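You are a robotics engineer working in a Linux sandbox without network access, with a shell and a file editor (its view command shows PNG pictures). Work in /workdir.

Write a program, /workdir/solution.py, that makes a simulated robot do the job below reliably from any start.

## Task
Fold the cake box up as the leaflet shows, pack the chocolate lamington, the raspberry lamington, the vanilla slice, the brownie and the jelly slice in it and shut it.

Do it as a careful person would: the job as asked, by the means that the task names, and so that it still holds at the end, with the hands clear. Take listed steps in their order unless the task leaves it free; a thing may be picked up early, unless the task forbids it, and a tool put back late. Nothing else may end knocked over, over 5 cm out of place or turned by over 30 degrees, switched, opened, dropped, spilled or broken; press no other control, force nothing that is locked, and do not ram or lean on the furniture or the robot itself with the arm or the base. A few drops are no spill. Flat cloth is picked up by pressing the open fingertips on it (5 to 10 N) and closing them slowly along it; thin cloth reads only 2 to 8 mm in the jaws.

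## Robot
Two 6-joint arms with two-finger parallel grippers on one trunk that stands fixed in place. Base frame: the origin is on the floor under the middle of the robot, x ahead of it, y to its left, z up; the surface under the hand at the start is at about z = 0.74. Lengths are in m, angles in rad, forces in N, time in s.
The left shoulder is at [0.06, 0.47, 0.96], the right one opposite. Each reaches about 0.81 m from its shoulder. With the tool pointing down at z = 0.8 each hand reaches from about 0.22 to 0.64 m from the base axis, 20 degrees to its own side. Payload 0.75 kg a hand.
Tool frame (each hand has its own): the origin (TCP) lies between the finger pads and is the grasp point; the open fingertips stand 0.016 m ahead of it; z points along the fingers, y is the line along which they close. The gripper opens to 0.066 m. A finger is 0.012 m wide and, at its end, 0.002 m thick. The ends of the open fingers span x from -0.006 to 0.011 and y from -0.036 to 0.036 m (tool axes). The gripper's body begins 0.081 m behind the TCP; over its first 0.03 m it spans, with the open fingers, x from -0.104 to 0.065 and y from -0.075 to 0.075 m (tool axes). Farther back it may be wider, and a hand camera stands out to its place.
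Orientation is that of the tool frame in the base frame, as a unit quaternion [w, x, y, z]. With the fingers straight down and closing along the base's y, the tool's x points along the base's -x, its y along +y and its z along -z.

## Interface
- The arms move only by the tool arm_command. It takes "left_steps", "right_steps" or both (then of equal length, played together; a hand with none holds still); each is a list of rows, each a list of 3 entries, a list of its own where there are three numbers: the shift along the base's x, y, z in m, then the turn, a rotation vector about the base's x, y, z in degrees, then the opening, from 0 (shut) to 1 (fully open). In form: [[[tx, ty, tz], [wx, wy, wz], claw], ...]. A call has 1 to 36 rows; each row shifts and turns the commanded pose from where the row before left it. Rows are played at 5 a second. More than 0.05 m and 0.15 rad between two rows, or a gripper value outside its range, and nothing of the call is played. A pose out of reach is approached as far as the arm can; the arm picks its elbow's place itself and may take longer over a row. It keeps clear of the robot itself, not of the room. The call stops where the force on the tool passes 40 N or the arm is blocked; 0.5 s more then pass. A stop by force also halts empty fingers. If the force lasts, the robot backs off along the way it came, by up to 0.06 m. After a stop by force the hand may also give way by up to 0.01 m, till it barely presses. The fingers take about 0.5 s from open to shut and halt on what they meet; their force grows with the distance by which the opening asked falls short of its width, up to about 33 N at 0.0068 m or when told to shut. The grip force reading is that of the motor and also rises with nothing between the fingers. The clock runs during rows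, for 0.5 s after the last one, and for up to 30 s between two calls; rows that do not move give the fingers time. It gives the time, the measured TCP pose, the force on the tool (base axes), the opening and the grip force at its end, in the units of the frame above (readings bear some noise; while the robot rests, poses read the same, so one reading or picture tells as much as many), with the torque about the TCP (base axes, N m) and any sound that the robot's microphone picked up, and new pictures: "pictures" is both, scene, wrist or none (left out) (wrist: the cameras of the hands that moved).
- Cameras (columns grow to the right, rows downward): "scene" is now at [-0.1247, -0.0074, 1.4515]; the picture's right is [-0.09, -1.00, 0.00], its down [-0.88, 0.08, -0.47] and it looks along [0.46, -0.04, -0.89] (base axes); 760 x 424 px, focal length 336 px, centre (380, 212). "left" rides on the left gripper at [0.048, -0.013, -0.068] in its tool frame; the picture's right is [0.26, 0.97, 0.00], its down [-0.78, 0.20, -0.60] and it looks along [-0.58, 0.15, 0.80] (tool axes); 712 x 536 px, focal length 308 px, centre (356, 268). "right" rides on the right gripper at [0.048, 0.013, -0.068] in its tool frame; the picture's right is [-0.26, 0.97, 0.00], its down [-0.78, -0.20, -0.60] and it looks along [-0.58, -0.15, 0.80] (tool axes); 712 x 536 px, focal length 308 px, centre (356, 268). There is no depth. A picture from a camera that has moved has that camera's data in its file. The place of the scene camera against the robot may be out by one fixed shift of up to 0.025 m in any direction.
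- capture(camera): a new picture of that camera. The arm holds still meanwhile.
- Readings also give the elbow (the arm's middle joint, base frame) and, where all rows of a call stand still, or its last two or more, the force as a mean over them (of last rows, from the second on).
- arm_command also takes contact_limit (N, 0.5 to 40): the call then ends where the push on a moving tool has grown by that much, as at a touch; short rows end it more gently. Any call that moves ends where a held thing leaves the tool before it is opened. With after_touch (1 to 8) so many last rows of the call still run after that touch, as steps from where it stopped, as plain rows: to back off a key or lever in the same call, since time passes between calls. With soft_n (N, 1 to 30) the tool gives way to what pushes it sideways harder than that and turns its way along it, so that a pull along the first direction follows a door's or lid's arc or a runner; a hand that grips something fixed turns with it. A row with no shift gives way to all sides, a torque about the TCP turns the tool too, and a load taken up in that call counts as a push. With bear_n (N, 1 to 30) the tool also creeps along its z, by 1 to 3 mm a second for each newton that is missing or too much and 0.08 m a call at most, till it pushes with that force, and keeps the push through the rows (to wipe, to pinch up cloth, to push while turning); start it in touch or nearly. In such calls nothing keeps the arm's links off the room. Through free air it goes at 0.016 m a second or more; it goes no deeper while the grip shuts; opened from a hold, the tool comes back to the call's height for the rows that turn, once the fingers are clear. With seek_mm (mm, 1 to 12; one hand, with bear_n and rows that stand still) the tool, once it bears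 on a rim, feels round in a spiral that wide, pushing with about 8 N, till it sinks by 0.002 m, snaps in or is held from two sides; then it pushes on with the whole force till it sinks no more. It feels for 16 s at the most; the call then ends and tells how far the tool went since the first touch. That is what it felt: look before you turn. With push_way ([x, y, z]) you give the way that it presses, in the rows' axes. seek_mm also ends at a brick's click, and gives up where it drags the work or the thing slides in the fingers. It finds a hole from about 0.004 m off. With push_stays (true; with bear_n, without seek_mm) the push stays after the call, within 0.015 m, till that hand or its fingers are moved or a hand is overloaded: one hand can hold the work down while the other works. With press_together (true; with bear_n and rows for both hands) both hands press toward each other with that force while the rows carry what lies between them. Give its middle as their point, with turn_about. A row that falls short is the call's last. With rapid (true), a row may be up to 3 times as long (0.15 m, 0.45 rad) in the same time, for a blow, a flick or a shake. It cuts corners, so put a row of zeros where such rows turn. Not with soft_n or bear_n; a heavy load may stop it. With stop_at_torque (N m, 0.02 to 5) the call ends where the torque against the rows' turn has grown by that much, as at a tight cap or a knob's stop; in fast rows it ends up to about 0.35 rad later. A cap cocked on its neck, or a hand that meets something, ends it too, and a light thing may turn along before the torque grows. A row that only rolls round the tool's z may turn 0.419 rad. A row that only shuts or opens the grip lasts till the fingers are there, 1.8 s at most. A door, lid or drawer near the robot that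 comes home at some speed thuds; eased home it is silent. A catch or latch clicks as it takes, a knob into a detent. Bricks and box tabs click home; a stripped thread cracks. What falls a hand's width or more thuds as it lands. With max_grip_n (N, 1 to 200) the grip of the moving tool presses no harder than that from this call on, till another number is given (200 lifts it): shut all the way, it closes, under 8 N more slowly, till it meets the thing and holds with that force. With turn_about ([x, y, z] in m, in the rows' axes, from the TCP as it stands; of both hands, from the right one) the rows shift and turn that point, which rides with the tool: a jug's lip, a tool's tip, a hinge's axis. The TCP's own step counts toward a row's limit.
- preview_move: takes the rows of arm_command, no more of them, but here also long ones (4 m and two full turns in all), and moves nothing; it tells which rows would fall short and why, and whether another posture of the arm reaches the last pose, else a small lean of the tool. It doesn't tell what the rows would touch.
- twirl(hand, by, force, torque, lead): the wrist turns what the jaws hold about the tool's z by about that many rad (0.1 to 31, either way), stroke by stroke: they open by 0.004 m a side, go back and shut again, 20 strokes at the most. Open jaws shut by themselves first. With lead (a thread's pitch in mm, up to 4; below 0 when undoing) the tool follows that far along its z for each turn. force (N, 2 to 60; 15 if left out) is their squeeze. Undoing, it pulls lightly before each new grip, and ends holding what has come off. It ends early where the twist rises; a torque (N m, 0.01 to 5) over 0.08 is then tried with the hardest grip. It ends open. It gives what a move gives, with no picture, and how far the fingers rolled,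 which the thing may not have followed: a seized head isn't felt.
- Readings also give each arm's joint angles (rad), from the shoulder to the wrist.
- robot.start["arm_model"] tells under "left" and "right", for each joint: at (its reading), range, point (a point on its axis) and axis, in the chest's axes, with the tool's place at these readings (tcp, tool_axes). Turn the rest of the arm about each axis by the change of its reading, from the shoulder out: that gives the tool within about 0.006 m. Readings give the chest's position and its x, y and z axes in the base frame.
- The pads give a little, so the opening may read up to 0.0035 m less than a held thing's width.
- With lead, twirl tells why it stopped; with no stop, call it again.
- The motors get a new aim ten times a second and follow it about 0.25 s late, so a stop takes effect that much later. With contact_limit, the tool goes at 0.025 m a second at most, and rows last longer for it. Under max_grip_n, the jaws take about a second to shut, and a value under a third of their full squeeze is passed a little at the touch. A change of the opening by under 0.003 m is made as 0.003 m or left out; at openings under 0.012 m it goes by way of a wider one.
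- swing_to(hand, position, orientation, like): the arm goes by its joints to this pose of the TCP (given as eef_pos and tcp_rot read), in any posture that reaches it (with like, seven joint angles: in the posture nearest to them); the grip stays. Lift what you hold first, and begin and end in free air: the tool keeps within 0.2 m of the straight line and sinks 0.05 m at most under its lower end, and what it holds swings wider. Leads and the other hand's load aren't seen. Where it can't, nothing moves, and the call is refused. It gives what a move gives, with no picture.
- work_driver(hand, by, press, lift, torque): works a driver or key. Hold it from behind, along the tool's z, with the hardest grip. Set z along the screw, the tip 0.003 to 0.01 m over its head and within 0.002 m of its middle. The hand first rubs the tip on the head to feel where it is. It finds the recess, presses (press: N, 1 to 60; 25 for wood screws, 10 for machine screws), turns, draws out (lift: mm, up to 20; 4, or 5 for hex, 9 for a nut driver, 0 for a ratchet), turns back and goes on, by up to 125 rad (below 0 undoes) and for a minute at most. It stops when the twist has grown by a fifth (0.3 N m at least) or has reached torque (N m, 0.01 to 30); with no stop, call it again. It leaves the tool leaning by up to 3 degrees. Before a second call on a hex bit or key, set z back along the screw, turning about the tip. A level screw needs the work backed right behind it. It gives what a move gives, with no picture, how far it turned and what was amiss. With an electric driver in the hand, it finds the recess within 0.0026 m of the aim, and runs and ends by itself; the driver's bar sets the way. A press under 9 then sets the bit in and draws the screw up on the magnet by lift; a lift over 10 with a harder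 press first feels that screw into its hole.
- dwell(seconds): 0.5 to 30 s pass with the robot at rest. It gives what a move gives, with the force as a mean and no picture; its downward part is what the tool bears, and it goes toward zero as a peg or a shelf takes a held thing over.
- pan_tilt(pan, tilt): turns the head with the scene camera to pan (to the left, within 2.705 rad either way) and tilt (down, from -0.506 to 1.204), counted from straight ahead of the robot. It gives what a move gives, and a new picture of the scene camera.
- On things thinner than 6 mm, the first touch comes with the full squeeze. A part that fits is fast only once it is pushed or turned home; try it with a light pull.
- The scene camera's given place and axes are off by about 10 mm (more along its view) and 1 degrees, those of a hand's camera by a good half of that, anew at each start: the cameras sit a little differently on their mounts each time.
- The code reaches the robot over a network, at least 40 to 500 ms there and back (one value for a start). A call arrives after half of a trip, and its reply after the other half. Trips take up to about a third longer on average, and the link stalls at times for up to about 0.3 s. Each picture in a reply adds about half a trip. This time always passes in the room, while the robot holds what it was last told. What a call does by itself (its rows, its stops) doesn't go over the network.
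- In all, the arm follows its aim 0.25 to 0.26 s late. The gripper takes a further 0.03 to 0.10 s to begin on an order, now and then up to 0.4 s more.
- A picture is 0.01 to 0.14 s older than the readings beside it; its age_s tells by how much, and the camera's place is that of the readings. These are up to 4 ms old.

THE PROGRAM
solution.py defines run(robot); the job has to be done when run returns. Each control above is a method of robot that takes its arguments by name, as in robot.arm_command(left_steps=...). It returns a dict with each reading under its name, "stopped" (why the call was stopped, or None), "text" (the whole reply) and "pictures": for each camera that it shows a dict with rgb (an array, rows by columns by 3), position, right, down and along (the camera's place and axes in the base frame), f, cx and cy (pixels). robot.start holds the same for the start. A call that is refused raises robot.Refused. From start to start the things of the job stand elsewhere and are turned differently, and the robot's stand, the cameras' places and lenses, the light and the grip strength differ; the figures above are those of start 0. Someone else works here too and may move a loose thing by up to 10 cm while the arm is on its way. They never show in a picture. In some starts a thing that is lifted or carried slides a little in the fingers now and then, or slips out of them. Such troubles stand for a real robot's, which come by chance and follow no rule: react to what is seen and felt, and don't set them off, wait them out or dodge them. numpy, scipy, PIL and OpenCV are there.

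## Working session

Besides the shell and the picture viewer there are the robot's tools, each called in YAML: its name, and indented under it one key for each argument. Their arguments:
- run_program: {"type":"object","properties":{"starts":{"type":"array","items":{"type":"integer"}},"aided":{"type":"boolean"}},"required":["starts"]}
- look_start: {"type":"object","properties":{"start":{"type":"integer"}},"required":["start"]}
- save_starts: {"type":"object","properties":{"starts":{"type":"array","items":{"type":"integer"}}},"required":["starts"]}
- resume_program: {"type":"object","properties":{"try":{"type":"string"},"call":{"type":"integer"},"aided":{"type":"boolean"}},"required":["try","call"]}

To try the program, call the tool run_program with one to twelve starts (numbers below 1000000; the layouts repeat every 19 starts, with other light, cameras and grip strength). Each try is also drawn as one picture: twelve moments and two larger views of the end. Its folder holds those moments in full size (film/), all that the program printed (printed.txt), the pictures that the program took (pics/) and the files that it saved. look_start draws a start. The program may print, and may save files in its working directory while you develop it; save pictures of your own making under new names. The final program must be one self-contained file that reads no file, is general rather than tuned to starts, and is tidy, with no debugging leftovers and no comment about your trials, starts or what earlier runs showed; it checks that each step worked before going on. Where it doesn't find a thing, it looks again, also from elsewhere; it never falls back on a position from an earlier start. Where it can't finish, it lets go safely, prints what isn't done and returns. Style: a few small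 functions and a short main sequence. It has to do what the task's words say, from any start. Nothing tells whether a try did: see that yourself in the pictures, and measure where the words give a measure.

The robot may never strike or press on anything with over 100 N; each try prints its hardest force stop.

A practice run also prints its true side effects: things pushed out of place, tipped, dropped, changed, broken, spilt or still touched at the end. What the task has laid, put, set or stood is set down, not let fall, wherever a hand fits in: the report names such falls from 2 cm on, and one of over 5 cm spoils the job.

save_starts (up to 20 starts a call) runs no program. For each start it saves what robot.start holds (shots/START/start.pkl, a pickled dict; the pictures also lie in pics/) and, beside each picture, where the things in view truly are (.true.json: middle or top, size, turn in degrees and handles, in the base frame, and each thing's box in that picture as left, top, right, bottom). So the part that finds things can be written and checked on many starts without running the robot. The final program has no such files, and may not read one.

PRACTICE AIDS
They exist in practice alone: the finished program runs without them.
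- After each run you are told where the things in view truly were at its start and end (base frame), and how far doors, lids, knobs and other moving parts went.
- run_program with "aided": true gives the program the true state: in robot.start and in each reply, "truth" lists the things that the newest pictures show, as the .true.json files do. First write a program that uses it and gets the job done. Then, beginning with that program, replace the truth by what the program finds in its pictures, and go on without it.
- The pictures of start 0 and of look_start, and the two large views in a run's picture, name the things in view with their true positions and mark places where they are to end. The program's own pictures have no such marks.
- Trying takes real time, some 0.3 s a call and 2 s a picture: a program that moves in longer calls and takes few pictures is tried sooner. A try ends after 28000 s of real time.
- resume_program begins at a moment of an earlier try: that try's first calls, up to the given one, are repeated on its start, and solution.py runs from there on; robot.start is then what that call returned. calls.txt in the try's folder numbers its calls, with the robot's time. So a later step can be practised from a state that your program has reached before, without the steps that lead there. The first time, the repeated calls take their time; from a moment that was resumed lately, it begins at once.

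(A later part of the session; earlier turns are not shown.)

run_program:
  starts: [4017,4016,4024,4010,4011,4014,4015,4019,4023,4027,4013,4020]
  aided: false

```text
start 4017: the program ran to its end; ended at 1444 s after 742 calls; force stops 1, the hardest at 42 N; side effects: none; picture: runs/086_start4017/film.png
truly, at the start (base frame, m): cake box middle [0.381, 0.265, 0.741], turned -4.0 degrees; chocolate lamington middle [0.304, -0.041, 0.764], turned -103.0 degrees; cake box inside top [0.381, 0.266, 0.743], turned -4.0 degrees; raspberry lamington middle [0.286, -0.116, 0.764], turned -103.0 degrees; vanilla slice middle [0.387, -0.06, 0.763], turned -103.0 degrees; brownie middle [0.369, -0.135, 0.762], turned -103.0 degrees; jelly slice middle [0.469, -0.104, 0.763], turned -103.0 degrees; cake board middle [0.378, -0.097, 0.745], turned -103.0 degrees; cake box front wall middle [0.371, 0.142, 0.741], turned to -0.0 degrees (shut 90.0, open 0.0); cake box wall top middle [0.369, 0.112, 0.741], turned to -0.0 degrees (shut 90.0, open 0.0); cake box left front ear middle [0.253, 0.151, 0.741], turned to -0.0 degrees (shut 90.0, open 0.0); cake box inner wall middle [0.367, 0.082, 0.741], turned to -0.0 degrees (shut 90.0, open 0.0); cake box left side middle [0.263, 0.274, 0.741], turned to 0.0 degrees (shut 90.0, open 0.0); cake box right front ear middle [0.489, 0.133, 0.741], turned to -0.0 degrees (shut 90.0, open 0.0); cake box right side middle [0.498, 0.255, 0.741], turned to 0.0 degrees (shut 90.0, open 0.0); cake box back wall middle [0.39, 0.387, 0.741], turned to -0.0 degrees (shut 90.0, open 0.0)
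truly, at the end (base frame, m): cake box middle [0.352, 0.144, 0.741], turned 15.0 degrees; chocolate lamington middle [0.33, 0.095, 0.757], turned 16.0 degrees; cake box inside top [0.351, 0.145, 0.743], turned 15.0 degrees; raspberry lamington middle [0.391, 0.115, 0.757], turned 14.0 degrees; vanilla slice middle [0.341, 0.172, 0.756], turned 15.0 degrees; brownie middle [0.391, 0.183, 0.755], turned 15.0 degrees; jelly slice middle [0.296, 0.158, 0.756], turned 15.0 degrees; cake box right back ear middle [0.388, 0.25, 0.768], turned to 89.5 degrees (shut 90.0, open 0.0); cake box back wall middle [0.327, 0.238, 0.768], turned to 87.7 degrees (shut 90.0, open 0.0)
truly, parts that move: cake box front wall turns from 90 (shut) to 0 (open) degrees: -0 at the start, -0.3 to 91.2 on the way, 89.5 at the end; cake box wall top turns from 90 (shut) to 0 (open) degrees: -0 at the start, -0 to 97.1 on the way, 90.5 at the end; cake box left front ear turns from 90 (shut) to 0 (open) degrees: -0 at the start, -12.2 to 135.9 on the way, 89.6 at the end; cake box inner wall turns from 90 (shut) to 0 (open) degrees: -0 at the start, -0 to 109 on the way, 88.7 at the end; cake box left side turns from 90 (shut) to 0 (open) degrees: 0 at the start, 0 to 139.6 on the way, 89.4 at the end; cake box right front ear turns from 90 (shut) to 0 (open) degrees: -0 at the start, -15.7 to 134.3 on the way, 89.6 at the end; cake box right side turns from 90 (shut) to 0 (open) degrees: 0 at the start, 0 to 141.3 on the way, 89.5 at the end; cake box back wall turns from 90 (shut) to 0 (open) degrees: -0 at the start, -2.8 to 90.5 on the way, 87.7 at the end

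start 4016: the program ran to its end; ended at 1372 s after 735 calls; force stops 0; side effects: none; picture: runs/086_start4016/film.png
truly, at the start (base frame, m): cake box middle [0.422, 0.206, 0.741], turned 18.0 degrees; chocolate lamington middle [0.419, -0.337, 0.764], turned -10.0 degrees; cake box inside top [0.422, 0.208, 0.743], turned 18.0 degrees; raspberry lamington middle [0.495, -0.35, 0.764], turned -10.0 degrees; vanilla slice middle [0.434, -0.253, 0.763], turned -10.0 degrees; brownie middle [0.51, -0.267, 0.762], turned -10.0 degrees; jelly slice middle [0.472, -0.169, 0.763], turned -10.0 degrees; cake box left front ear middle [0.347, 0.054, 0.741], turned to -0.0 degrees (shut 90.0, open 0.0); cake box front wall middle [0.459, 0.089, 0.741], turned to -0.0 degrees (shut 90.0, open 0.0); cake box wall top middle [0.469, 0.06, 0.741], turned to -0.0 degrees (shut 90.0, open 0.0); cake box inner wall middle [0.477, 0.032, 0.741], turned to -0.0 degrees (shut 90.0, open 0.0); cake box left side middle [0.31, 0.17, 0.741], turned to 0.0 degrees (shut 90.0, open 0.0); cake board middle [0.471, -0.26, 0.745], turned -10.0 degrees; cake box right front ear middle [0.572, 0.125, 0.741], turned to -0.0 degrees (shut 90.0, open 0.0); cake box left back ear middle [0.273, 0.287, 0.741], turned to 0.0 degrees (shut 90.0, open 0.0); cake box right side middle [0.535, 0.242, 0.741], turned to 0.0 degrees (shut 90.0, open 0.0)
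truly, at the end (base frame, m): cake box middle [0.354, 0.056, 0.741], turned -8.0 degrees; cake box inside top [0.354, 0.057, 0.743], turned -8.0 degrees; cake board middle [0.471, -0.26, 0.745], turned -10.0 degrees
truly, parts that move: cake box left front ear turns from 90 (shut) to 0 (open) degrees: -0 at the start, -17.7 to 130.8 on the way, 89.6 at the end; cake box front wall turns from 90 (shut) to 0 (open) degrees: -0 at the start, -0.4 to 91 on the way, 89.5 at the end; cake box wall top turns from 90 (shut) to 0 (open) degrees: -0 at the start, -0 to 97.1 on the way, 90.2 at the end; cake box inner wall turns from 90 (shut) to 0 (open) degrees: -0 at the start, -0 to 108.6 on the way, 89 at the end; cake box left side turns from 90 (shut) to 0 (open) degrees: 0 at the start, -0.3 to 143.4 on the way, 89.5 at the end; cake box right front ear turns from 90 (shut) to 0 (open) degrees: -0 at the start, -19.5 to 131.4 on the way, 89.6 at the end; cake box left back ear turns from 90 (shut) to 0 (open) degrees: 0 at the start, -16.6 to 154.2 on the way, 89.6 at the end; cake box right side turns from 90 (shut) to 0 (open) degrees: 0 at the start, -0.1 to 142.8 on the way, 89.5 at the end

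start 4024: the program ran to its end; ended at 1565 s after 789 calls; force stops 5, the hardest at 46 N; side effects: none; picture: runs/086_start4024/film.png
truly, at the start (base frame, m): cake box middle [0.375, 0.157, 0.741], turned 17.0 degrees; chocolate lamington middle [0.523, -0.331, 0.764], turned 12.0 degrees; cake box inside top [0.375, 0.159, 0.743], turned 17.0 degrees; raspberry lamington middle [0.599, -0.315, 0.764], turned 12.0 degrees; vanilla slice middle [0.506, -0.247, 0.763], turned 12.0 degrees; brownie middle [0.581, -0.231, 0.762], turned 12.0 degrees; jelly slice middle [0.51, -0.155, 0.763], turned 12.0 degrees; cake board middle [0.543, -0.24, 0.745], turned 12.0 degrees; cake box front wall middle [0.412, 0.039, 0.741], turned to -0.0 degrees (shut 90.0, open 0.0); cake box left front ear middle [0.299, 0.005, 0.741], turned to -0.0 degrees (shut 90.0, open 0.0); cake box left side middle [0.262, 0.122, 0.741], turned to 0.0 degrees (shut 90.0, open 0.0); cake box wall top middle [0.421, 0.011, 0.741], turned to -0.0 degrees (shut 90.0, open 0.0); cake box inner wall middle [0.43, -0.017, 0.741], turned to -0.0 degrees (shut 90.0, open 0.0); cake box right front ear middle [0.524, 0.075, 0.741], turned to -0.0 degrees (shut 90.0, open 0.0); cake box right side middle [0.488, 0.192, 0.741], turned to 0.0 degrees (shut 90.0, open 0.0); cake box back wall middle [0.338, 0.275, 0.741], turned to -0.0 degrees (shut 90.0, open 0.0)
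truly, at the end (base frame, m): cake box middle [0.346, 0.044, 0.741], turned -4.0 degrees; cake box inside top [0.347, 0.045, 0.743], turned -4.0 degrees; cake board middle [0.543, -0.24, 0.745], turned 12.0 degrees
truly, parts that move: cake box front wall turns from 90 (shut) to 0 (open) degrees: -0 at the start, -0 to 91.2 on the way, 89.5 at the end; cake box left front ear turns from 90 (shut) to 0 (open) degrees: -0 at the start, -16.8 to 134.7 on the way, 89.6 at the end; cake box left side turns from 90 (shut) to 0 (open) degrees: 0 at the start, -0.1 to 141.7 on the way, 89.8 at the end; cake box wall top turns from 90 (shut) to 0 (open) degrees: -0 at the start, -0 to 96.8 on the way, 94.8 at the end; cake box inner wall turns from 90 (shut) to 0 (open) degrees: -0 at the start, -0 to 108.3 on the way, 84.4 at the end; cake box right front ear turns from 90 (shut) to 0 (open) degrees: -0 at the start, -16.1 to 131 on the way, 89.6 at the end; cake box right side turns from 90 (shut) to 0 (open) degrees: 0 at the start, -0.1 to 141.4 on the way, 89.8 at the end; cake box back wall turns from 90 (shut) to 0 (open) degrees: -0 at the start, -2.8 to 90.5 on the way, 87.7 at the end

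start 4010: the program ran to its end; ended at 1393 s after 750 calls; force stops 0; side effects: none; picture: runs/086_start4010/film.png
truly, at the start (base frame, m): cake box middle [0.421, 0.373, 0.741], turned 8.0 degrees; chocolate lamington middle [0.385, -0.116, 0.764], turned -11.0 degrees; cake box inside top [0.42, 0.375, 0.743], turned 8.0 degrees; raspberry lamington middle [0.46, -0.13, 0.764], turned -11.0 degrees; vanilla slice middle [0.4, -0.032, 0.763], turned -11.0 degrees; brownie middle [0.476, -0.047, 0.762], turned -11.0 degrees; jelly slice middle [0.439, 0.052, 0.763], turned -11.0 degrees; cake box left front ear middle [0.321, 0.235, 0.741], turned to -0.0 degrees (shut 90.0, open 0.0); cake box front wall middle [0.438, 0.251, 0.741], turned to -0.0 degrees (shut 90.0, open 0.0); cake box wall top middle [0.442, 0.222, 0.741], turned to -0.0 degrees (shut 90.0, open 0.0); cake box inner wall middle [0.447, 0.193, 0.741], turned to -0.0 degrees (shut 90.0, open 0.0); cake box left side middle [0.304, 0.357, 0.741], turned to 0.0 degrees (shut 90.0, open 0.0); cake box right front ear middle [0.555, 0.269, 0.741], turned to -0.0 degrees (shut 90.0, open 0.0); cake board middle [0.438, -0.039, 0.745], turned -11.0 degrees; cake box right side middle [0.538, 0.39, 0.741], turned to 0.0 degrees (shut 90.0, open 0.0); cake box left back ear middle [0.286, 0.478, 0.741], turned to 0.0 degrees (shut 90.0, open 0.0)
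truly, at the end (base frame, m): cake box middle [0.397, 0.231, 0.741], turned -7.0 degrees; chocolate lamington middle [0.358, 0.19, 0.757], turned -6.0 degrees; cake box inside top [0.398, 0.232, 0.743], turned -7.0 degrees; raspberry lamington middle [0.423, 0.186, 0.757], turned -6.0 degrees; vanilla slice middle [0.397, 0.256, 0.756], turned -2.0 degrees; brownie middle [0.447, 0.25, 0.755], turned -6.0 degrees; jelly slice middle [0.349, 0.262, 0.756], turned -6.0 degrees; cake box back wall middle [0.409, 0.327, 0.768], turned to 90.3 degrees (shut 90.0, open 0.0); cake box right back ear middle [0.47, 0.316, 0.768], turned to 89.8 degrees (shut 90.0, open 0.0); cake box lid middle [0.398, 0.235, 0.793], turned to 90.8 degrees (shut 90.0, open 0.0); cake box left lid wing middle [0.315, 0.242, 0.772], turned to 100.7 degrees (shut 90.0, open 0.0); cake box left side middle [0.306, 0.241, 0.768], turned to 89.3 degrees (shut 90.0, open 0.0)
truly, parts that move: cake box left front ear turns from 90 (shut) to 0 (open) degrees: -0 at the start, -13 to 136.3 on the way, 89.6 at the end; cake box front wall turns from 90 (shut) to 0 (open) degrees: -0 at the start, -11.7 to 91 on the way, 89.5 at the end; cake box wall top turns from 90 (shut) to 0 (open) degrees: -0 at the start, -0 to 97.2 on the way, 90.6 at the end; cake box inner wall turns from 90 (shut) to 0 (open) degrees: -0 at the start, -0 to 108.7 on the way, 88.6 at the end; cake box left side turns from 90 (shut) to 0 (open) degrees: 0 at the start, -0.1 to 140 on the way, 89.3 at the end; cake box right front ear turns from 90 (shut) to 0 (open) degrees: -0 at the start, -19.5 to 134.4 on the way, 89.6 at the end; cake box right side turns from 90 (shut) to 0 (open) degrees: 0 at the start, 0 to 144.2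 on the way, 89.3 at the end; cake box left back ear turns from 90 (shut) to 0 (open) degrees: 0 at the start, -11 to 137.9 on the way, 89.8 at the end

start 4011: the program ran to its end; ended at 1577 s after 735 calls; force stops 1, the hardest at 40 N; side effects: none; picture: runs/086_start4011/film.png
truly, at the start (base frame, m): cake box middle [0.405, 0.266, 0.741], turned 23.0 degrees; chocolate lamington middle [0.429, -0.068, 0.764], turned -156.0 degrees; cake box inside top [0.405, 0.267, 0.743], turned 23.0 degrees; raspberry lamington middle [0.359, -0.1, 0.764], turned -156.0 degrees; vanilla slice middle [0.464, -0.146, 0.763], turned -156.0 degrees; brownie middle [0.394, -0.177, 0.762], turned -156.0 degrees; jelly slice middle [0.48, -0.237, 0.763], turned -156.0 degrees; cake board middle [0.429, -0.161, 0.745], turned -156.0 degrees; cake box left side middle [0.296, 0.22, 0.741], turned to 0.0 degrees (shut 90.0, open 0.0); cake box left front ear middle [0.344, 0.107, 0.741], turned to -0.0 degrees (shut 90.0, open 0.0); cake box front wall middle [0.453, 0.152, 0.741], turned to -0.0 degrees (shut 90.0, open 0.0); cake box wall top middle [0.464, 0.124, 0.741], turned to -0.0 degrees (shut 90.0, open 0.0); cake box inner wall middle [0.476, 0.097, 0.741], turned to -0.0 degrees (shut 90.0, open 0.0); cake box left back ear middle [0.249, 0.333, 0.741], turned to 0.0 degrees (shut 90.0, open 0.0); cake box back wall middle [0.358, 0.379, 0.741], turned to -0.0 degrees (shut 90.0, open 0.0); cake box right front ear middle [0.562, 0.198, 0.741], turned to -0.0 degrees (shut 90.0, open 0.0)
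truly, at the end (base frame, m): cake box middle [0.337, 0.112, 0.741], turned 6.0 degrees; chocolate lamington middle [0.314, 0.073, 0.757], turned -174.0 degrees; cake box inside top [0.337, 0.113, 0.743], turned 6.0 degrees; raspberry lamington middle [0.372, 0.082, 0.757], turned -174.0 degrees; vanilla slice middle [0.336, 0.144, 0.756], turned -171.0 degrees; brownie middle [0.382, 0.142, 0.755], turned -173.0 degrees; jelly slice middle [0.286, 0.14, 0.756], turned -174.0 degrees; cake board middle [0.429, -0.161, 0.745], turned -156.0 degrees
truly, parts that move: cake box left side turns from 90 (shut) to 0 (open) degrees: 0 at the start, 0 to 139.2 on the way, 89.4 at the end; cake box left front ear turns from 90 (shut) to 0 (open) degrees: -0 at the start, -11.1 to 135.6 on the way, 89.6 at the end; cake box front wall turns from 90 (shut) to 0 (open) degrees: -0 at the start, -0 to 91 on the way, 89.5 at the end; cake box wall top turns from 90 (shut) to 0 (open) degrees: -0 at the start, -0 to 96.8 on the way, 91.2 at the end; cake box inner wall turns from 90 (shut) to 0 (open) degrees: -0 at the start, -0 to 108.3 on the way, 88 at the end; cake box left back ear turns from 90 (shut) to 0 (open) degrees: 0 at the start, -9.4 to 139.2 on the way, 89.4 at the end; cake box back wall turns from 90 (shut) to 0 (open) degrees: -0 at the start, -8.9 to 90.5 on the way, 87.6 at the end; cake box right front ear turns from 90 (shut) to 0 (open) degrees: -0 at the start, -22 to 130 on the way, 89.6 at the end

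start 4014: the program ran to its end; ended at 1502 s after 804 calls; force stops 2, the hardest at 41 N; side effects: none; picture: runs/086_start4014/film.png
truly, at the start (base frame, m): cake box middle [0.461, 0.304, 0.741], turned -14.0 degrees; chocolate lamington middle [0.418, -0.237, 0.764], turned 27.0 degrees; cake box inside top [0.461, 0.306, 0.743], turned -14.0 degrees; raspberry lamington middle [0.486, -0.202, 0.764], turned 27.0 degrees; vanilla slice middle [0.379, -0.162, 0.763], turned 27.0 degrees; brownie middle [0.447, -0.126, 0.762], turned 27.0 degrees; jelly slice middle [0.358, -0.071, 0.763], turned 27.0 degrees; cake box left front ear middle [0.316, 0.215, 0.741], turned to -0.0 degrees (shut 90.0, open 0.0); cake box inner wall middle [0.416, 0.128, 0.741], turned to -0.0 degrees (shut 90.0, open 0.0); cake box wall top middle [0.423, 0.156, 0.741], turned to -0.0 degrees (shut 90.0, open 0.0); cake box front wall middle [0.43, 0.185, 0.741], turned to -0.0 degrees (shut 90.0, open 0.0); cake board middle [0.413, -0.144, 0.745], turned 27.0 degrees; cake box left side middle [0.347, 0.334, 0.741], turned to 0.0 degrees (shut 90.0, open 0.0); cake box right front ear middle [0.545, 0.156, 0.741], turned to -0.0 degrees (shut 90.0, open 0.0); cake box right side middle [0.575, 0.275, 0.741], turned to 0.0 degrees (shut 90.0, open 0.0); cake box left back ear middle [0.377, 0.453, 0.741], turned to 0.0 degrees (shut 90.0, open 0.0)
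truly, at the end (base frame, m): cake box middle [0.337, 0.149, 0.741], turned 0.0 degrees; chocolate lamington middle [0.299, 0.113, 0.757], turned -1.0 degrees; cake box inside top [0.337, 0.15, 0.743], turned 0.0 degrees; raspberry lamington middle [0.367, 0.115, 0.757], turned 0.0 degrees; vanilla slice middle [0.339, 0.176, 0.756], turned -1.0 degrees; brownie middle [0.382, 0.175, 0.755], turned 2.0 degrees; jelly slice middle [0.286, 0.177, 0.756], turned 0.0 degrees; cake board middle [0.413, -0.144, 0.745], turned 27.0 degrees; cake box right back ear middle [0.398, 0.242, 0.768], turned to 89.6 degrees (shut 90.0, open 0.0)
truly, parts that move: cake box left front ear turns from 90 (shut) to 0 (open) degrees: -0 at the start, -13.7 to 134.7 on the way, 89.6 at the end; cake box inner wall turns from 90 (shut) to 0 (open) degrees: -0 at the start, -0 to 108.4 on the way, 89.3 at the end; cake box wall top turns from 90 (shut) to 0 (open) degrees: -0 at the start, -0 to 97.2 on the way, 90 at the end; cake box front wall turns from 90 (shut) to 0 (open) degrees: -0 at the start, -0 to 91.6 on the way, 89.5 at the end; cake box left side turns from 90 (shut) to 0 (open) degrees: 0 at the start, -0.1 to 141.3 on the way, 89.3 at the end; cake box right front ear turns from 90 (shut) to 0 (open) degrees: -0 at the start, -20.4 to 130.7 on the way, 89.6 at the end; cake box right side turns from 90 (shut) to 0 (open) degrees: 0 at the start, -0.2 to 143.2 on the way, 89.3 at the end; cake box left back ear turns from 90 (shut) to 0 (open) degrees: 0 at the start, -15.7 to 138.6 on the way, 89.4 at the end

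start 4015: the program ran to its end; ended at 1756 s after 799 calls; force stops 0; side effects: none; picture: runs/086_start4015/film.png
truly, at the start (base frame, m): cake box middle [0.478, 0.206, 0.741], turned -12.0 degrees; chocolate lamington middle [0.371, -0.081, 0.764], turned -116.0 degrees; cake box inside top [0.478, 0.208, 0.743], turned -12.0 degrees; raspberry lamington middle [0.337, -0.15, 0.764], turned -116.0 degrees; vanilla slice middle [0.447, -0.118, 0.763], turned -116.0 degrees; brownie middle [0.414, -0.187, 0.762], turned -116.0 degrees; jelly slice middle [0.518, -0.178, 0.763], turned -116.0 degrees; cake box left side middle [0.362, 0.231, 0.741], turned to 0.0 degrees (shut 90.0, open 0.0); cake board middle [0.431, -0.152, 0.745], turned -116.0 degrees; cake box left front ear middle [0.337, 0.111, 0.741], turned to -0.0 degrees (shut 90.0, open 0.0); cake box front wall middle [0.452, 0.086, 0.741], turned to -0.0 degrees (shut 90.0, open 0.0); cake box wall top middle [0.446, 0.056, 0.741], turned to -0.0 degrees (shut 90.0, open 0.0); cake box left back ear middle [0.388, 0.351, 0.741], turned to 0.0 degrees (shut 90.0, open 0.0); cake box inner wall middle [0.44, 0.028, 0.741], turned to -0.0 degrees (shut 90.0, open 0.0); cake box back wall middle [0.504, 0.327, 0.741], turned to -0.0 degrees (shut 90.0, open 0.0); cake box right side middle [0.594, 0.181, 0.741], turned to 0.0 degrees (shut 90.0, open 0.0)
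truly, at the end (base frame, m): cake box middle [0.341, 0.119, 0.741], turned 6.0 degrees; chocolate lamington middle [0.31, 0.073, 0.757], turned -174.0 degrees; cake box inside top [0.341, 0.12, 0.743], turned 6.0 degrees; raspberry lamington middle [0.374, 0.085, 0.757], turned -175.0 degrees; vanilla slice middle [0.34, 0.149, 0.756], turned -172.0 degrees; brownie middle [0.386, 0.149, 0.755], turned -174.0 degrees; jelly slice middle [0.289, 0.148, 0.756], turned 7.0 degrees; cake board middle [0.431, -0.152, 0.745], turned -116.0 degrees
truly, parts that move: cake box left side turns from 90 (shut) to 0 (open) degrees: 0 at the start, -0.2 to 137 on the way, 89.4 at the end; cake box left front ear turns from 90 (shut) to 0 (open) degrees: -0 at the start, -4.9 to 133.4 on the way, 89.6 at the end; cake box front wall turns from 90 (shut) to 0 (open) degrees: -0 at the start, -2.1 to 91.7 on the way, 89.5 at the end; cake box wall top turns from 90 (shut) to 0 (open) degrees: -0 at the start, -0.1 to 97.1 on the way, 89.8 at the end; cake box left back ear turns from 90 (shut) to 0 (open) degrees: 0 at the start, -4.8 to 137.9 on the way, 89.4 at the end; cake box inner wall turns from 90 (shut) to 0 (open) degrees: -0 at the start, -0 to 108.6 on the way, 89.5 at the end; cake box back wall turns from 90 (shut) to 0 (open) degrees: -0 at the start, -2.8 to 90.5 on the way, 87.9 at the end; cake box right side turns from 90 (shut) to 0 (open) degrees: 0 at the start, 0 to 140.6 on the way, 89.7 at the end

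start 4019: the program ran to its end; ended at 1416 s after 797 calls; force stops 1, the hardest at 40 N; side effects: none; picture: runs/086_start4019/film.png
truly, at the start (base frame, m): cake box middle [0.409, 0.338, 0.741], turned 4.0 degrees; chocolate lamington middle [0.464, -0.157, 0.764], turned 58.0 degrees; cake box inside top [0.409, 0.34, 0.743], turned 4.0 degrees; raspberry lamington middle [0.505, -0.091, 0.764], turned 58.0 degrees; vanilla slice middle [0.392, -0.112, 0.763], turned 58.0 degrees; brownie middle [0.432, -0.047, 0.762], turned 58.0 degrees; jelly slice middle [0.327, -0.046, 0.763], turned 58.0 degrees; cake box left front ear middle [0.3, 0.207, 0.741], turned to -0.0 degrees (shut 90.0, open 0.0); cake box front wall middle [0.418, 0.215, 0.741], turned to -0.0 degrees (shut 90.0, open 0.0); cake box wall top middle [0.42, 0.185, 0.741], turned to -0.0 degrees (shut 90.0, open 0.0); cake box inner wall middle [0.423, 0.156, 0.741], turned to -0.0 degrees (shut 90.0, open 0.0); cake box left side middle [0.291, 0.329, 0.741], turned to 0.0 degrees (shut 90.0, open 0.0); cake box right front ear middle [0.536, 0.225, 0.741], turned to -0.0 degrees (shut 90.0, open 0.0); cake box right side middle [0.526, 0.347, 0.741], turned to 0.0 degrees (shut 90.0, open 0.0); cake box left back ear middle [0.282, 0.451, 0.741], turned to 0.0 degrees (shut 90.0, open 0.0); cake box back wall middle [0.399, 0.461, 0.741], turned to -0.0 degrees (shut 90.0, open 0.0)
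truly, at the end (base frame, m): cake box middle [0.364, 0.221, 0.741], turned 10.0 degrees; chocolate lamington middle [0.336, 0.179, 0.757], turned 9.0 degrees; cake box inside top [0.364, 0.223, 0.743], turned 10.0 degrees; raspberry lamington middle [0.4, 0.19, 0.757], turned 10.0 degrees; vanilla slice middle [0.357, 0.247, 0.756], turned 11.0 degrees; brownie middle [0.406, 0.255, 0.755], turned 10.0 degrees; jelly slice middle [0.309, 0.241, 0.756], turned 10.0 degrees; cake box back wall middle [0.347, 0.317, 0.768], turned to 87.8 degrees (shut 90.0, open 0.0); cake box right back ear middle [0.409, 0.324, 0.768], turned to 89.5 degrees (shut 90.0, open 0.0); cake box lid middle [0.363, 0.228, 0.792], turned to 93.9 degrees (shut 90.0, open 0.0)
truly, parts that move: cake box left front ear turns from 90 (shut) to 0 (open) degrees: -0 at the start, -16.5 to 136.9 on the way, 89.6 at the end; cake box front wall turns from 90 (shut) to 0 (open) degrees: -0 at the start, -0 to 91.4 on the way, 89.5 at the end; cake box wall top turns from 90 (shut) to 0 (open) degrees: -0 at the start, -0 to 96.4 on the way, 90.6 at the end; cake box inner wall turns from 90 (shut) to 0 (open) degrees: -0 at the start, -0 to 108 on the way, 88.6 at the end; cake box left side turns from 90 (shut) to 0 (open) degrees: 0 at the start, -0.1 to 141.6 on the way, 89.5 at the end; cake box right front ear turns from 90 (shut) to 0 (open) degrees: -0 at the start, -18.6 to 134.1 on the way, 89.6 at the end; cake box right side turns from 90 (shut) to 0 (open) degrees: 0 at the start, -0.2 to 142.5 on the way, 89.5 at the end; cake box left back ear turns from 90 (shut) to 0 (open) degrees: 0 at the start, -14.4 to 139.3 on the way, 89.5 at the end

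start 4023: the program ran to its end; ended at 1299 s after 715 calls; force stops 0; side effects: none; picture: runs/086_start4023/film.png
truly, at the start (base frame, m): cake box middle [0.388, 0.159, 0.741], turned 10.0 degrees; chocolate lamington middle [0.528, -0.206, 0.764], turned 105.0 degrees; cake box inside top [0.387, 0.161, 0.743], turned 10.0 degrees; raspberry lamington middle [0.509, -0.132, 0.764], turned 105.0 degrees; vanilla slice middle [0.446, -0.228, 0.763], turned 105.0 degrees; brownie middle [0.426, -0.153, 0.762], turned 105.0 degrees; jelly slice middle [0.353, -0.229, 0.763], turned 105.0 degrees; cake box left side middle [0.271, 0.138, 0.741], turned to 0.0 degrees (shut 90.0, open 0.0); cake box left front ear middle [0.293, 0.018, 0.741], turned to -0.0 degrees (shut 90.0, open 0.0); cake box front wall middle [0.41, 0.038, 0.741], turned to -0.0 degrees (shut 90.0, open 0.0); cake box wall top middle [0.415, 0.008, 0.741], turned to -0.0 degrees (shut 90.0, open 0.0); cake box left back ear middle [0.25, 0.259, 0.741], turned to 0.0 degrees (shut 90.0, open 0.0); cake box back wall middle [0.366, 0.28, 0.741], turned to -0.0 degrees (shut 90.0, open 0.0); cake box inner wall middle [0.42, -0.02, 0.741], turned to -0.0 degrees (shut 90.0, open 0.0); cake board middle [0.436, -0.191, 0.745], turned 105.0 degrees; cake box right side middle [0.504, 0.18, 0.741], turned to 0.0 degrees (shut 90.0, open 0.0)
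truly, at the end (base frame, m): cake box middle [0.344, 0.06, 0.741], turned -7.0 degrees; cake box inside top [0.344, 0.062, 0.743], turned -7.0 degrees; cake board middle [0.436, -0.191, 0.745], turned 105.0 degrees
truly, parts that move: cake box left side turns from 90 (shut) to 0 (open) degrees: 0 at the start, 0 to 141.5 on the way, 89.3 at the end; cake box left front ear turns from 90 (shut) to 0 (open) degrees: -0 at the start, -16.3 to 133.3 on the way, 89.6 at the end; cake box front wall turns from 90 (shut) to 0 (open) degrees: -0 at the start, -0.1 to 91.2 on the way, 89.5 at the end; cake box wall top turns from 90 (shut) to 0 (open) degrees: -0 at the start, -0 to 97 on the way, 89.7 at the end; cake box left back ear turns from 90 (shut) to 0 (open) degrees: 0 at the start, -14.2 to 140.9 on the way, 89.6 at the end; cake box back wall turns from 90 (shut) to 0 (open) degrees: -0 at the start, -2.9 to 90.5 on the way, 89.2 at the end; cake box inner wall turns from 90 (shut) to 0 (open) degrees: -0 at the start, -0 to 108.2 on the way, 89.5 at the end; cake box right side turns from 90 (shut) to 0 (open) degrees: 0 at the start, 0 to 139.6 on the way, 89.3 at the end

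start 4027: the program ran to its end; ended at 1519 s after 738 calls; force stops 1, the hardest at 40 N; side effects: none; picture: runs/086_start4027/film.png
truly, at the start (base frame, m): cake box middle [0.5, 0.288, 0.741], turned 3.0 degrees; chocolate lamington middle [0.501, -0.148, 0.764], turned 76.0 degrees; cake box inside top [0.5, 0.29, 0.743], turned 3.0 degrees; raspberry lamington middle [0.52, -0.073, 0.764], turned 76.0 degrees; vanilla slice middle [0.419, -0.127, 0.763], turned 76.0 degrees; brownie middle [0.438, -0.052, 0.762], turned 76.0 degrees; jelly slice middle [0.337, -0.082, 0.763], turned 76.0 degrees; cake board middle [0.428, -0.09, 0.745], turned 76.0 degrees; cake box left front ear middle [0.387, 0.161, 0.741], turned to -0.0 degrees (shut 90.0, open 0.0); cake box left side middle [0.382, 0.283, 0.741], turned to 0.0 degrees (shut 90.0, open 0.0); cake box inner wall middle [0.508, 0.106, 0.741], turned to -0.0 degrees (shut 90.0, open 0.0); cake box wall top middle [0.507, 0.135, 0.741], turned to -0.0 degrees (shut 90.0, open 0.0); cake box front wall middle [0.505, 0.165, 0.741], turned to -0.0 degrees (shut 90.0, open 0.0); cake box left back ear middle [0.377, 0.406, 0.741], turned to 0.0 degrees (shut 90.0, open 0.0)
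truly, at the end (base frame, m): cake box middle [0.345, 0.147, 0.741], turned -2.0 degrees; chocolate lamington middle [0.306, 0.114, 0.757], turned 176.0 degrees; cake box inside top [0.345, 0.149, 0.743], turned -2.0 degrees; raspberry lamington middle [0.375, 0.113, 0.757], turned 176.0 degrees; vanilla slice middle [0.351, 0.175, 0.756], turned -2.0 degrees; brownie middle [0.394, 0.168, 0.755], turned 0.0 degrees; jelly slice middle [0.298, 0.171, 0.756], turned -2.0 degrees; cake box back wall middle [0.348, 0.244, 0.768], turned to 88.0 degrees (shut 90.0, open 0.0); cake box right back ear middle [0.41, 0.238, 0.768], turned to 89.5 degrees (shut 90.0, open 0.0)
truly, parts that move: cake box left front ear turns from 90 (shut) to 0 (open) degrees: -0 at the start, -15.3 to 135.9 on the way, 89.6 at the end; cake box left side turns from 90 (shut) to 0 (open) degrees: 0 at the start, 0 to 141.1 on the way, 89.4 at the end; cake box inner wall turns from 90 (shut) to 0 (open) degrees: -0 at the start, -0 to 108 on the way, 89.3 at the end; cake box wall top turns from 90 (shut) to 0 (open) degrees: -0 at the start, -0 to 97 on the way, 89.9 at the end; cake box front wall turns from 90 (shut) to 0 (open) degrees: -0 at the start, -0.4 to 91.2 on the way, 89.5 at the end; cake box left back ear turns from 90 (shut) to 0 (open) degrees: 0 at the start, -13.3 to 139.9 on the way, 89.4 at the end; cake box left lid wing turns from 90 (shut) to 0 (open) degrees: 0 at the start, 0 to 172 on the way, 100.5 at the end; cake box lid flap turns from 90 (shut) to 0 (open) degrees: 0 at the start, 0 to 117.7 on the way, 86.9 at the end

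start 4013: the program ran to its end; ended at 1596 s after 747 calls; force stops 5, the hardest at 46 N; side effects: none; picture: runs/086_start4013/film.png
truly, at the start (base frame, m): cake box middle [0.328, 0.269, 0.741], turned 0.0 degrees; chocolate lamington middle [0.514, -0.019, 0.764], turned 176.0 degrees; cake box inside top [0.328, 0.271, 0.743], turned 0.0 degrees; raspberry lamington middle [0.437, -0.014, 0.764], turned 176.0 degrees; vanilla slice middle [0.508, -0.104, 0.763], turned 176.0 degrees; brownie middle [0.431, -0.099, 0.762], turned 176.0 degrees; jelly slice middle [0.478, -0.192, 0.763], turned 176.0 degrees; cake box front wall middle [0.328, 0.146, 0.741], turned to -0.0 degrees (shut 90.0, open 0.0); cake box right front ear middle [0.446, 0.146, 0.741], turned to -0.0 degrees (shut 90.0, open 0.0); cake box wall top middle [0.328, 0.116, 0.741], turned to -0.0 degrees (shut 90.0, open 0.0); cake box right side middle [0.446, 0.269, 0.741], turned to 0.0 degrees (shut 90.0, open 0.0); cake box inner wall middle [0.328, 0.086, 0.741], turned to -0.0 degrees (shut 90.0, open 0.0); cake box left front ear middle [0.21, 0.146, 0.741], turned to -0.0 degrees (shut 90.0, open 0.0); cake box left side middle [0.21, 0.269, 0.741], turned to 0.0 degrees (shut 90.0, open 0.0); cake box back wall middle [0.328, 0.392, 0.741], turned to -0.0 degrees (shut 90.0, open 0.0); leaflet middle [0.649, 0.306, 0.873], turned -96.0 degrees
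truly, at the end (base frame, m): cake box middle [0.359, 0.234, 0.741], turned 0.0 degrees; chocolate lamington middle [0.325, 0.197, 0.757], turned -180.0 degrees; cake box inside top [0.359, 0.236, 0.743], turned 0.0 degrees; raspberry lamington middle [0.391, 0.196, 0.757], turned -1.0 degrees; vanilla slice middle [0.357, 0.268, 0.756], turned -7.0 degrees; brownie middle [0.404, 0.266, 0.755], turned -1.0 degrees; jelly slice middle [0.308, 0.264, 0.756], turned 0.0 degrees; cake box back wall middle [0.36, 0.331, 0.768], turned to 89.5 degrees (shut 90.0, open 0.0); cake box right back ear middle [0.422, 0.327, 0.768], turned to 89.6 degrees (shut 90.0, open 0.0); cake box lid middle [0.359, 0.24, 0.792], turned to 92.2 degrees (shut 90.0, open 0.0); cake box left lid wing middle [0.276, 0.238, 0.771], turned to 99.8 degrees (shut 90.0, open 0.0); cake box left side middle [0.267, 0.235, 0.768], turned to 89.4 degrees (shut 90.0, open 0.0)
truly, parts that move: cake box front wall turns from 90 (shut) to 0 (open) degrees: -0 at the start, -0 to 91.5 on the way, 89.5 at the end; cake box right front ear turns from 90 (shut) to 0 (open) degrees: -0 at the start, -14.6 to 131.6 on the way, 89.6 at the end; cake box wall top turns from 90 (shut) to 0 (open) degrees: -0 at the start, -0 to 97.1 on the way, 88.9 at the end; cake box right side turns from 90 (shut) to 0 (open) degrees: 0 at the start, -0.1 to 140.7 on the way, 89.4 at the end; cake box inner wall turns from 90 (shut) to 0 (open) degrees: -0 at the start, -0 to 108.7 on the way, 90.3 at the end; cake box left front ear turns from 90 (shut) to 0 (open) degrees: -0 at the start, -16.3 to 134.1 on the way, 89.6 at the end; cake box left side turns from 90 (shut) to 0 (open) degrees: 0 at the start, 0 to 141.4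 on the way, 89.4 at the end; cake box back wall turns from 90 (shut) to 0 (open) degrees: -0 at the start, -2.9 to 90.5 on the way, 89.5 at the end

start 4020: the program ran to its end; ended at 1220 s after 707 calls; force stops 1, the hardest at 40 N; side effects: none; picture: runs/086_start4020/film.png
truly, at the start (base frame, m): cake box middle [0.4, 0.2, 0.741], turned -11.0 degrees; chocolate lamington middle [0.451, -0.136, 0.764], turned -54.0 degrees; cake box inside top [0.401, 0.202, 0.743], turned -11.0 degrees; raspberry lamington middle [0.496, -0.199, 0.764], turned -54.0 degrees; vanilla slice middle [0.519, -0.086, 0.763], turned -54.0 degrees; brownie middle [0.565, -0.149, 0.762], turned -54.0 degrees; jelly slice middle [0.606, -0.052, 0.763], turned -54.0 degrees; cake box front wall middle [0.377, 0.079, 0.741], turned to -0.0 degrees (shut 90.0, open 0.0); cake box left front ear middle [0.261, 0.102, 0.741], turned to -0.0 degrees (shut 90.0, open 0.0); cake box wall top middle [0.371, 0.05, 0.741], turned to -0.0 degrees (shut 90.0, open 0.0); cake box inner wall middle [0.366, 0.021, 0.741], turned to -0.0 degrees (shut 90.0, open 0.0); cake box left side middle [0.284, 0.222, 0.741], turned to 0.0 degrees (shut 90.0, open 0.0); cake box right front ear middle [0.493, 0.057, 0.741], turned to -0.0 degrees (shut 90.0, open 0.0); cake box right side middle [0.516, 0.177, 0.741], turned to 0.0 degrees (shut 90.0, open 0.0); cake box back wall middle [0.424, 0.321, 0.741], turned to -0.0 degrees (shut 90.0, open 0.0); cake box left back ear middle [0.308, 0.343, 0.741], turned to 0.0 degrees (shut 90.0, open 0.0)
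truly, at the end (base frame, m): cake box middle [0.335, 0.029, 0.741], turned -8.0 degrees; chocolate lamington middle [0.294, -0.003, 0.757], turned 172.0 degrees; cake box inside top [0.335, 0.031, 0.743], turned -8.0 degrees; raspberry lamington middle [0.36, -0.011, 0.757], turned 171.0 degrees; vanilla slice middle [0.345, 0.06, 0.756], turned -4.0 degrees; brownie middle [0.385, 0.053, 0.755], turned -10.0 degrees; jelly slice middle [0.293, 0.071, 0.756], turned -8.0 degrees; cake box lid flap middle [0.365, 0.234, 0.958], turned to 57.4 degrees (shut 90.0, open 0.0); cake box lid middle [0.361, 0.206, 0.857], turned to 26.1 degrees (shut 90.0, open 0.0); cake box left lid wing middle [0.276, 0.201, 0.869], turned to 101.4 degrees (shut 90.0, open 0.0); cake box wall top middle [0.321, -0.063, 0.795], turned to 90.5 degrees (shut 90.0, open 0.0)
truly, parts that move: cake box front wall turns from 90 (shut) to 0 (open) degrees: -0 at the start, -0.2 to 91.5 on the way, 89.5 at the end; cake box left front ear turns from 90 (shut) to 0 (open) degrees: -0 at the start, -15.1 to 139.2 on the way, 89.6 at the end; cake box wall top turns from 90 (shut) to 0 (open) degrees: -0 at the start, -0 to 97.1 on the way, 90.5 at the end; cake box inner wall turns from 90 (shut) to 0 (open) degrees: -0 at the start, -0 to 108.5 on the way, 88.7 at the end; cake box left side turns from 90 (shut) to 0 (open) degrees: 0 at the start, -0.2 to 141 on the way, 89.3 at the end; cake box right front ear turns from 90 (shut) to 0 (open) degrees: -0 at the start, -19.2 to 131.9 on the way, 89.6 at the end; cake box right side turns from 90 (shut) to 0 (open) degrees: 0 at the start, -0.1 to 144.1 on the way, 89.3 at the end; cake box back wall turns from 90 (shut) to 0 (open) degrees: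 -0 at the start, -2.8 to 90.5 on the way, 86.6 at the end
Not done: the box or the board is not to be seen, so the cakes are not all in a shut box.
```

```bash
cd /workdir && python3 - <<'E'
import cv2,glob,numpy as np
ims=[]
for s in (4017,4016,4024,4010,4011,4014,4015,4019,4023,4027,4013,4020):
    f=sorted(glob.glob(f'runs/086_start{s}/film/*.png'))[-1]; im=cv2.imread(f)
    c=cv2.resize(im[95:305,170:490],None,fx=1.5,fy=1.5,interpolation=cv2.INTER_CUBIC); cv2.putText(c,str(s),(5,22),0,.8,(0,255,255),2); ims.append(c)
cv2.imwrite('/tmp/e.png',np.vstack([np.hstack(ims[i:i+3]) for i in range(0,12,3)]))
E
tail -32 runs/086_start4020/calls.txt | cut -c1-160; ls runs/086_start4020/pics/*.png | sort -V | tail -14
```

```text
676 1171.7 s arm_command
677 1172.7 s arm_command
678 1175.6 s arm_command
679 1176.8 s arm_command
680 1177.5 s arm_command
681 1178.3 s arm_command
682 1179.9 s arm_command
683 1183.0 s arm_command
684 1186.4 s arm_command
685 1186.5 s capture
686 1186.7 s capture
687 1191.1 s arm_command
688 1193.1 s arm_command
689 1194.8 s arm_command
690 1196.4 s arm_command
691 1197.6 s arm_command
692 1198.5 s arm_command
693 1199.5 s arm_command
694 1200.2 s arm_command
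695 1200.3 s capture
696 1200.8 s capture
697 1207.2 s arm_command
698 1212.6 s arm_command
699 1212.6 s capture
700 1214.1 s pan_tilt
701 1214.2 s capture
702 1215.9 s pan_tilt
703 1216.0 s capture
704 1217.5 s pan_tilt
705 1217.6 s capture
706 1218.7 s arm_command
707 1219.5 s arm_command
runs/086_start4020/pics/704_right.png
runs/086_start4020/pics/706_scene.png
runs/086_start4020/pics/707_right.png
runs/086_start4020/pics/718_scene.png
runs/086_start4020/pics/719_right.png
runs/086_start4020/pics/728_scene.png
runs/086_start4020/pics/729_right.png
runs/086_start4020/pics/732_scene.png
runs/086_start4020/pics/733_scene.png
runs/086_start4020/pics/734_scene.png
runs/086_start4020/pics/735_scene.png
runs/086_start4020/pics/736_scene.png
runs/086_start4020/pics/737_scene.png
runs/086_start4020/pics/738_scene.png
```

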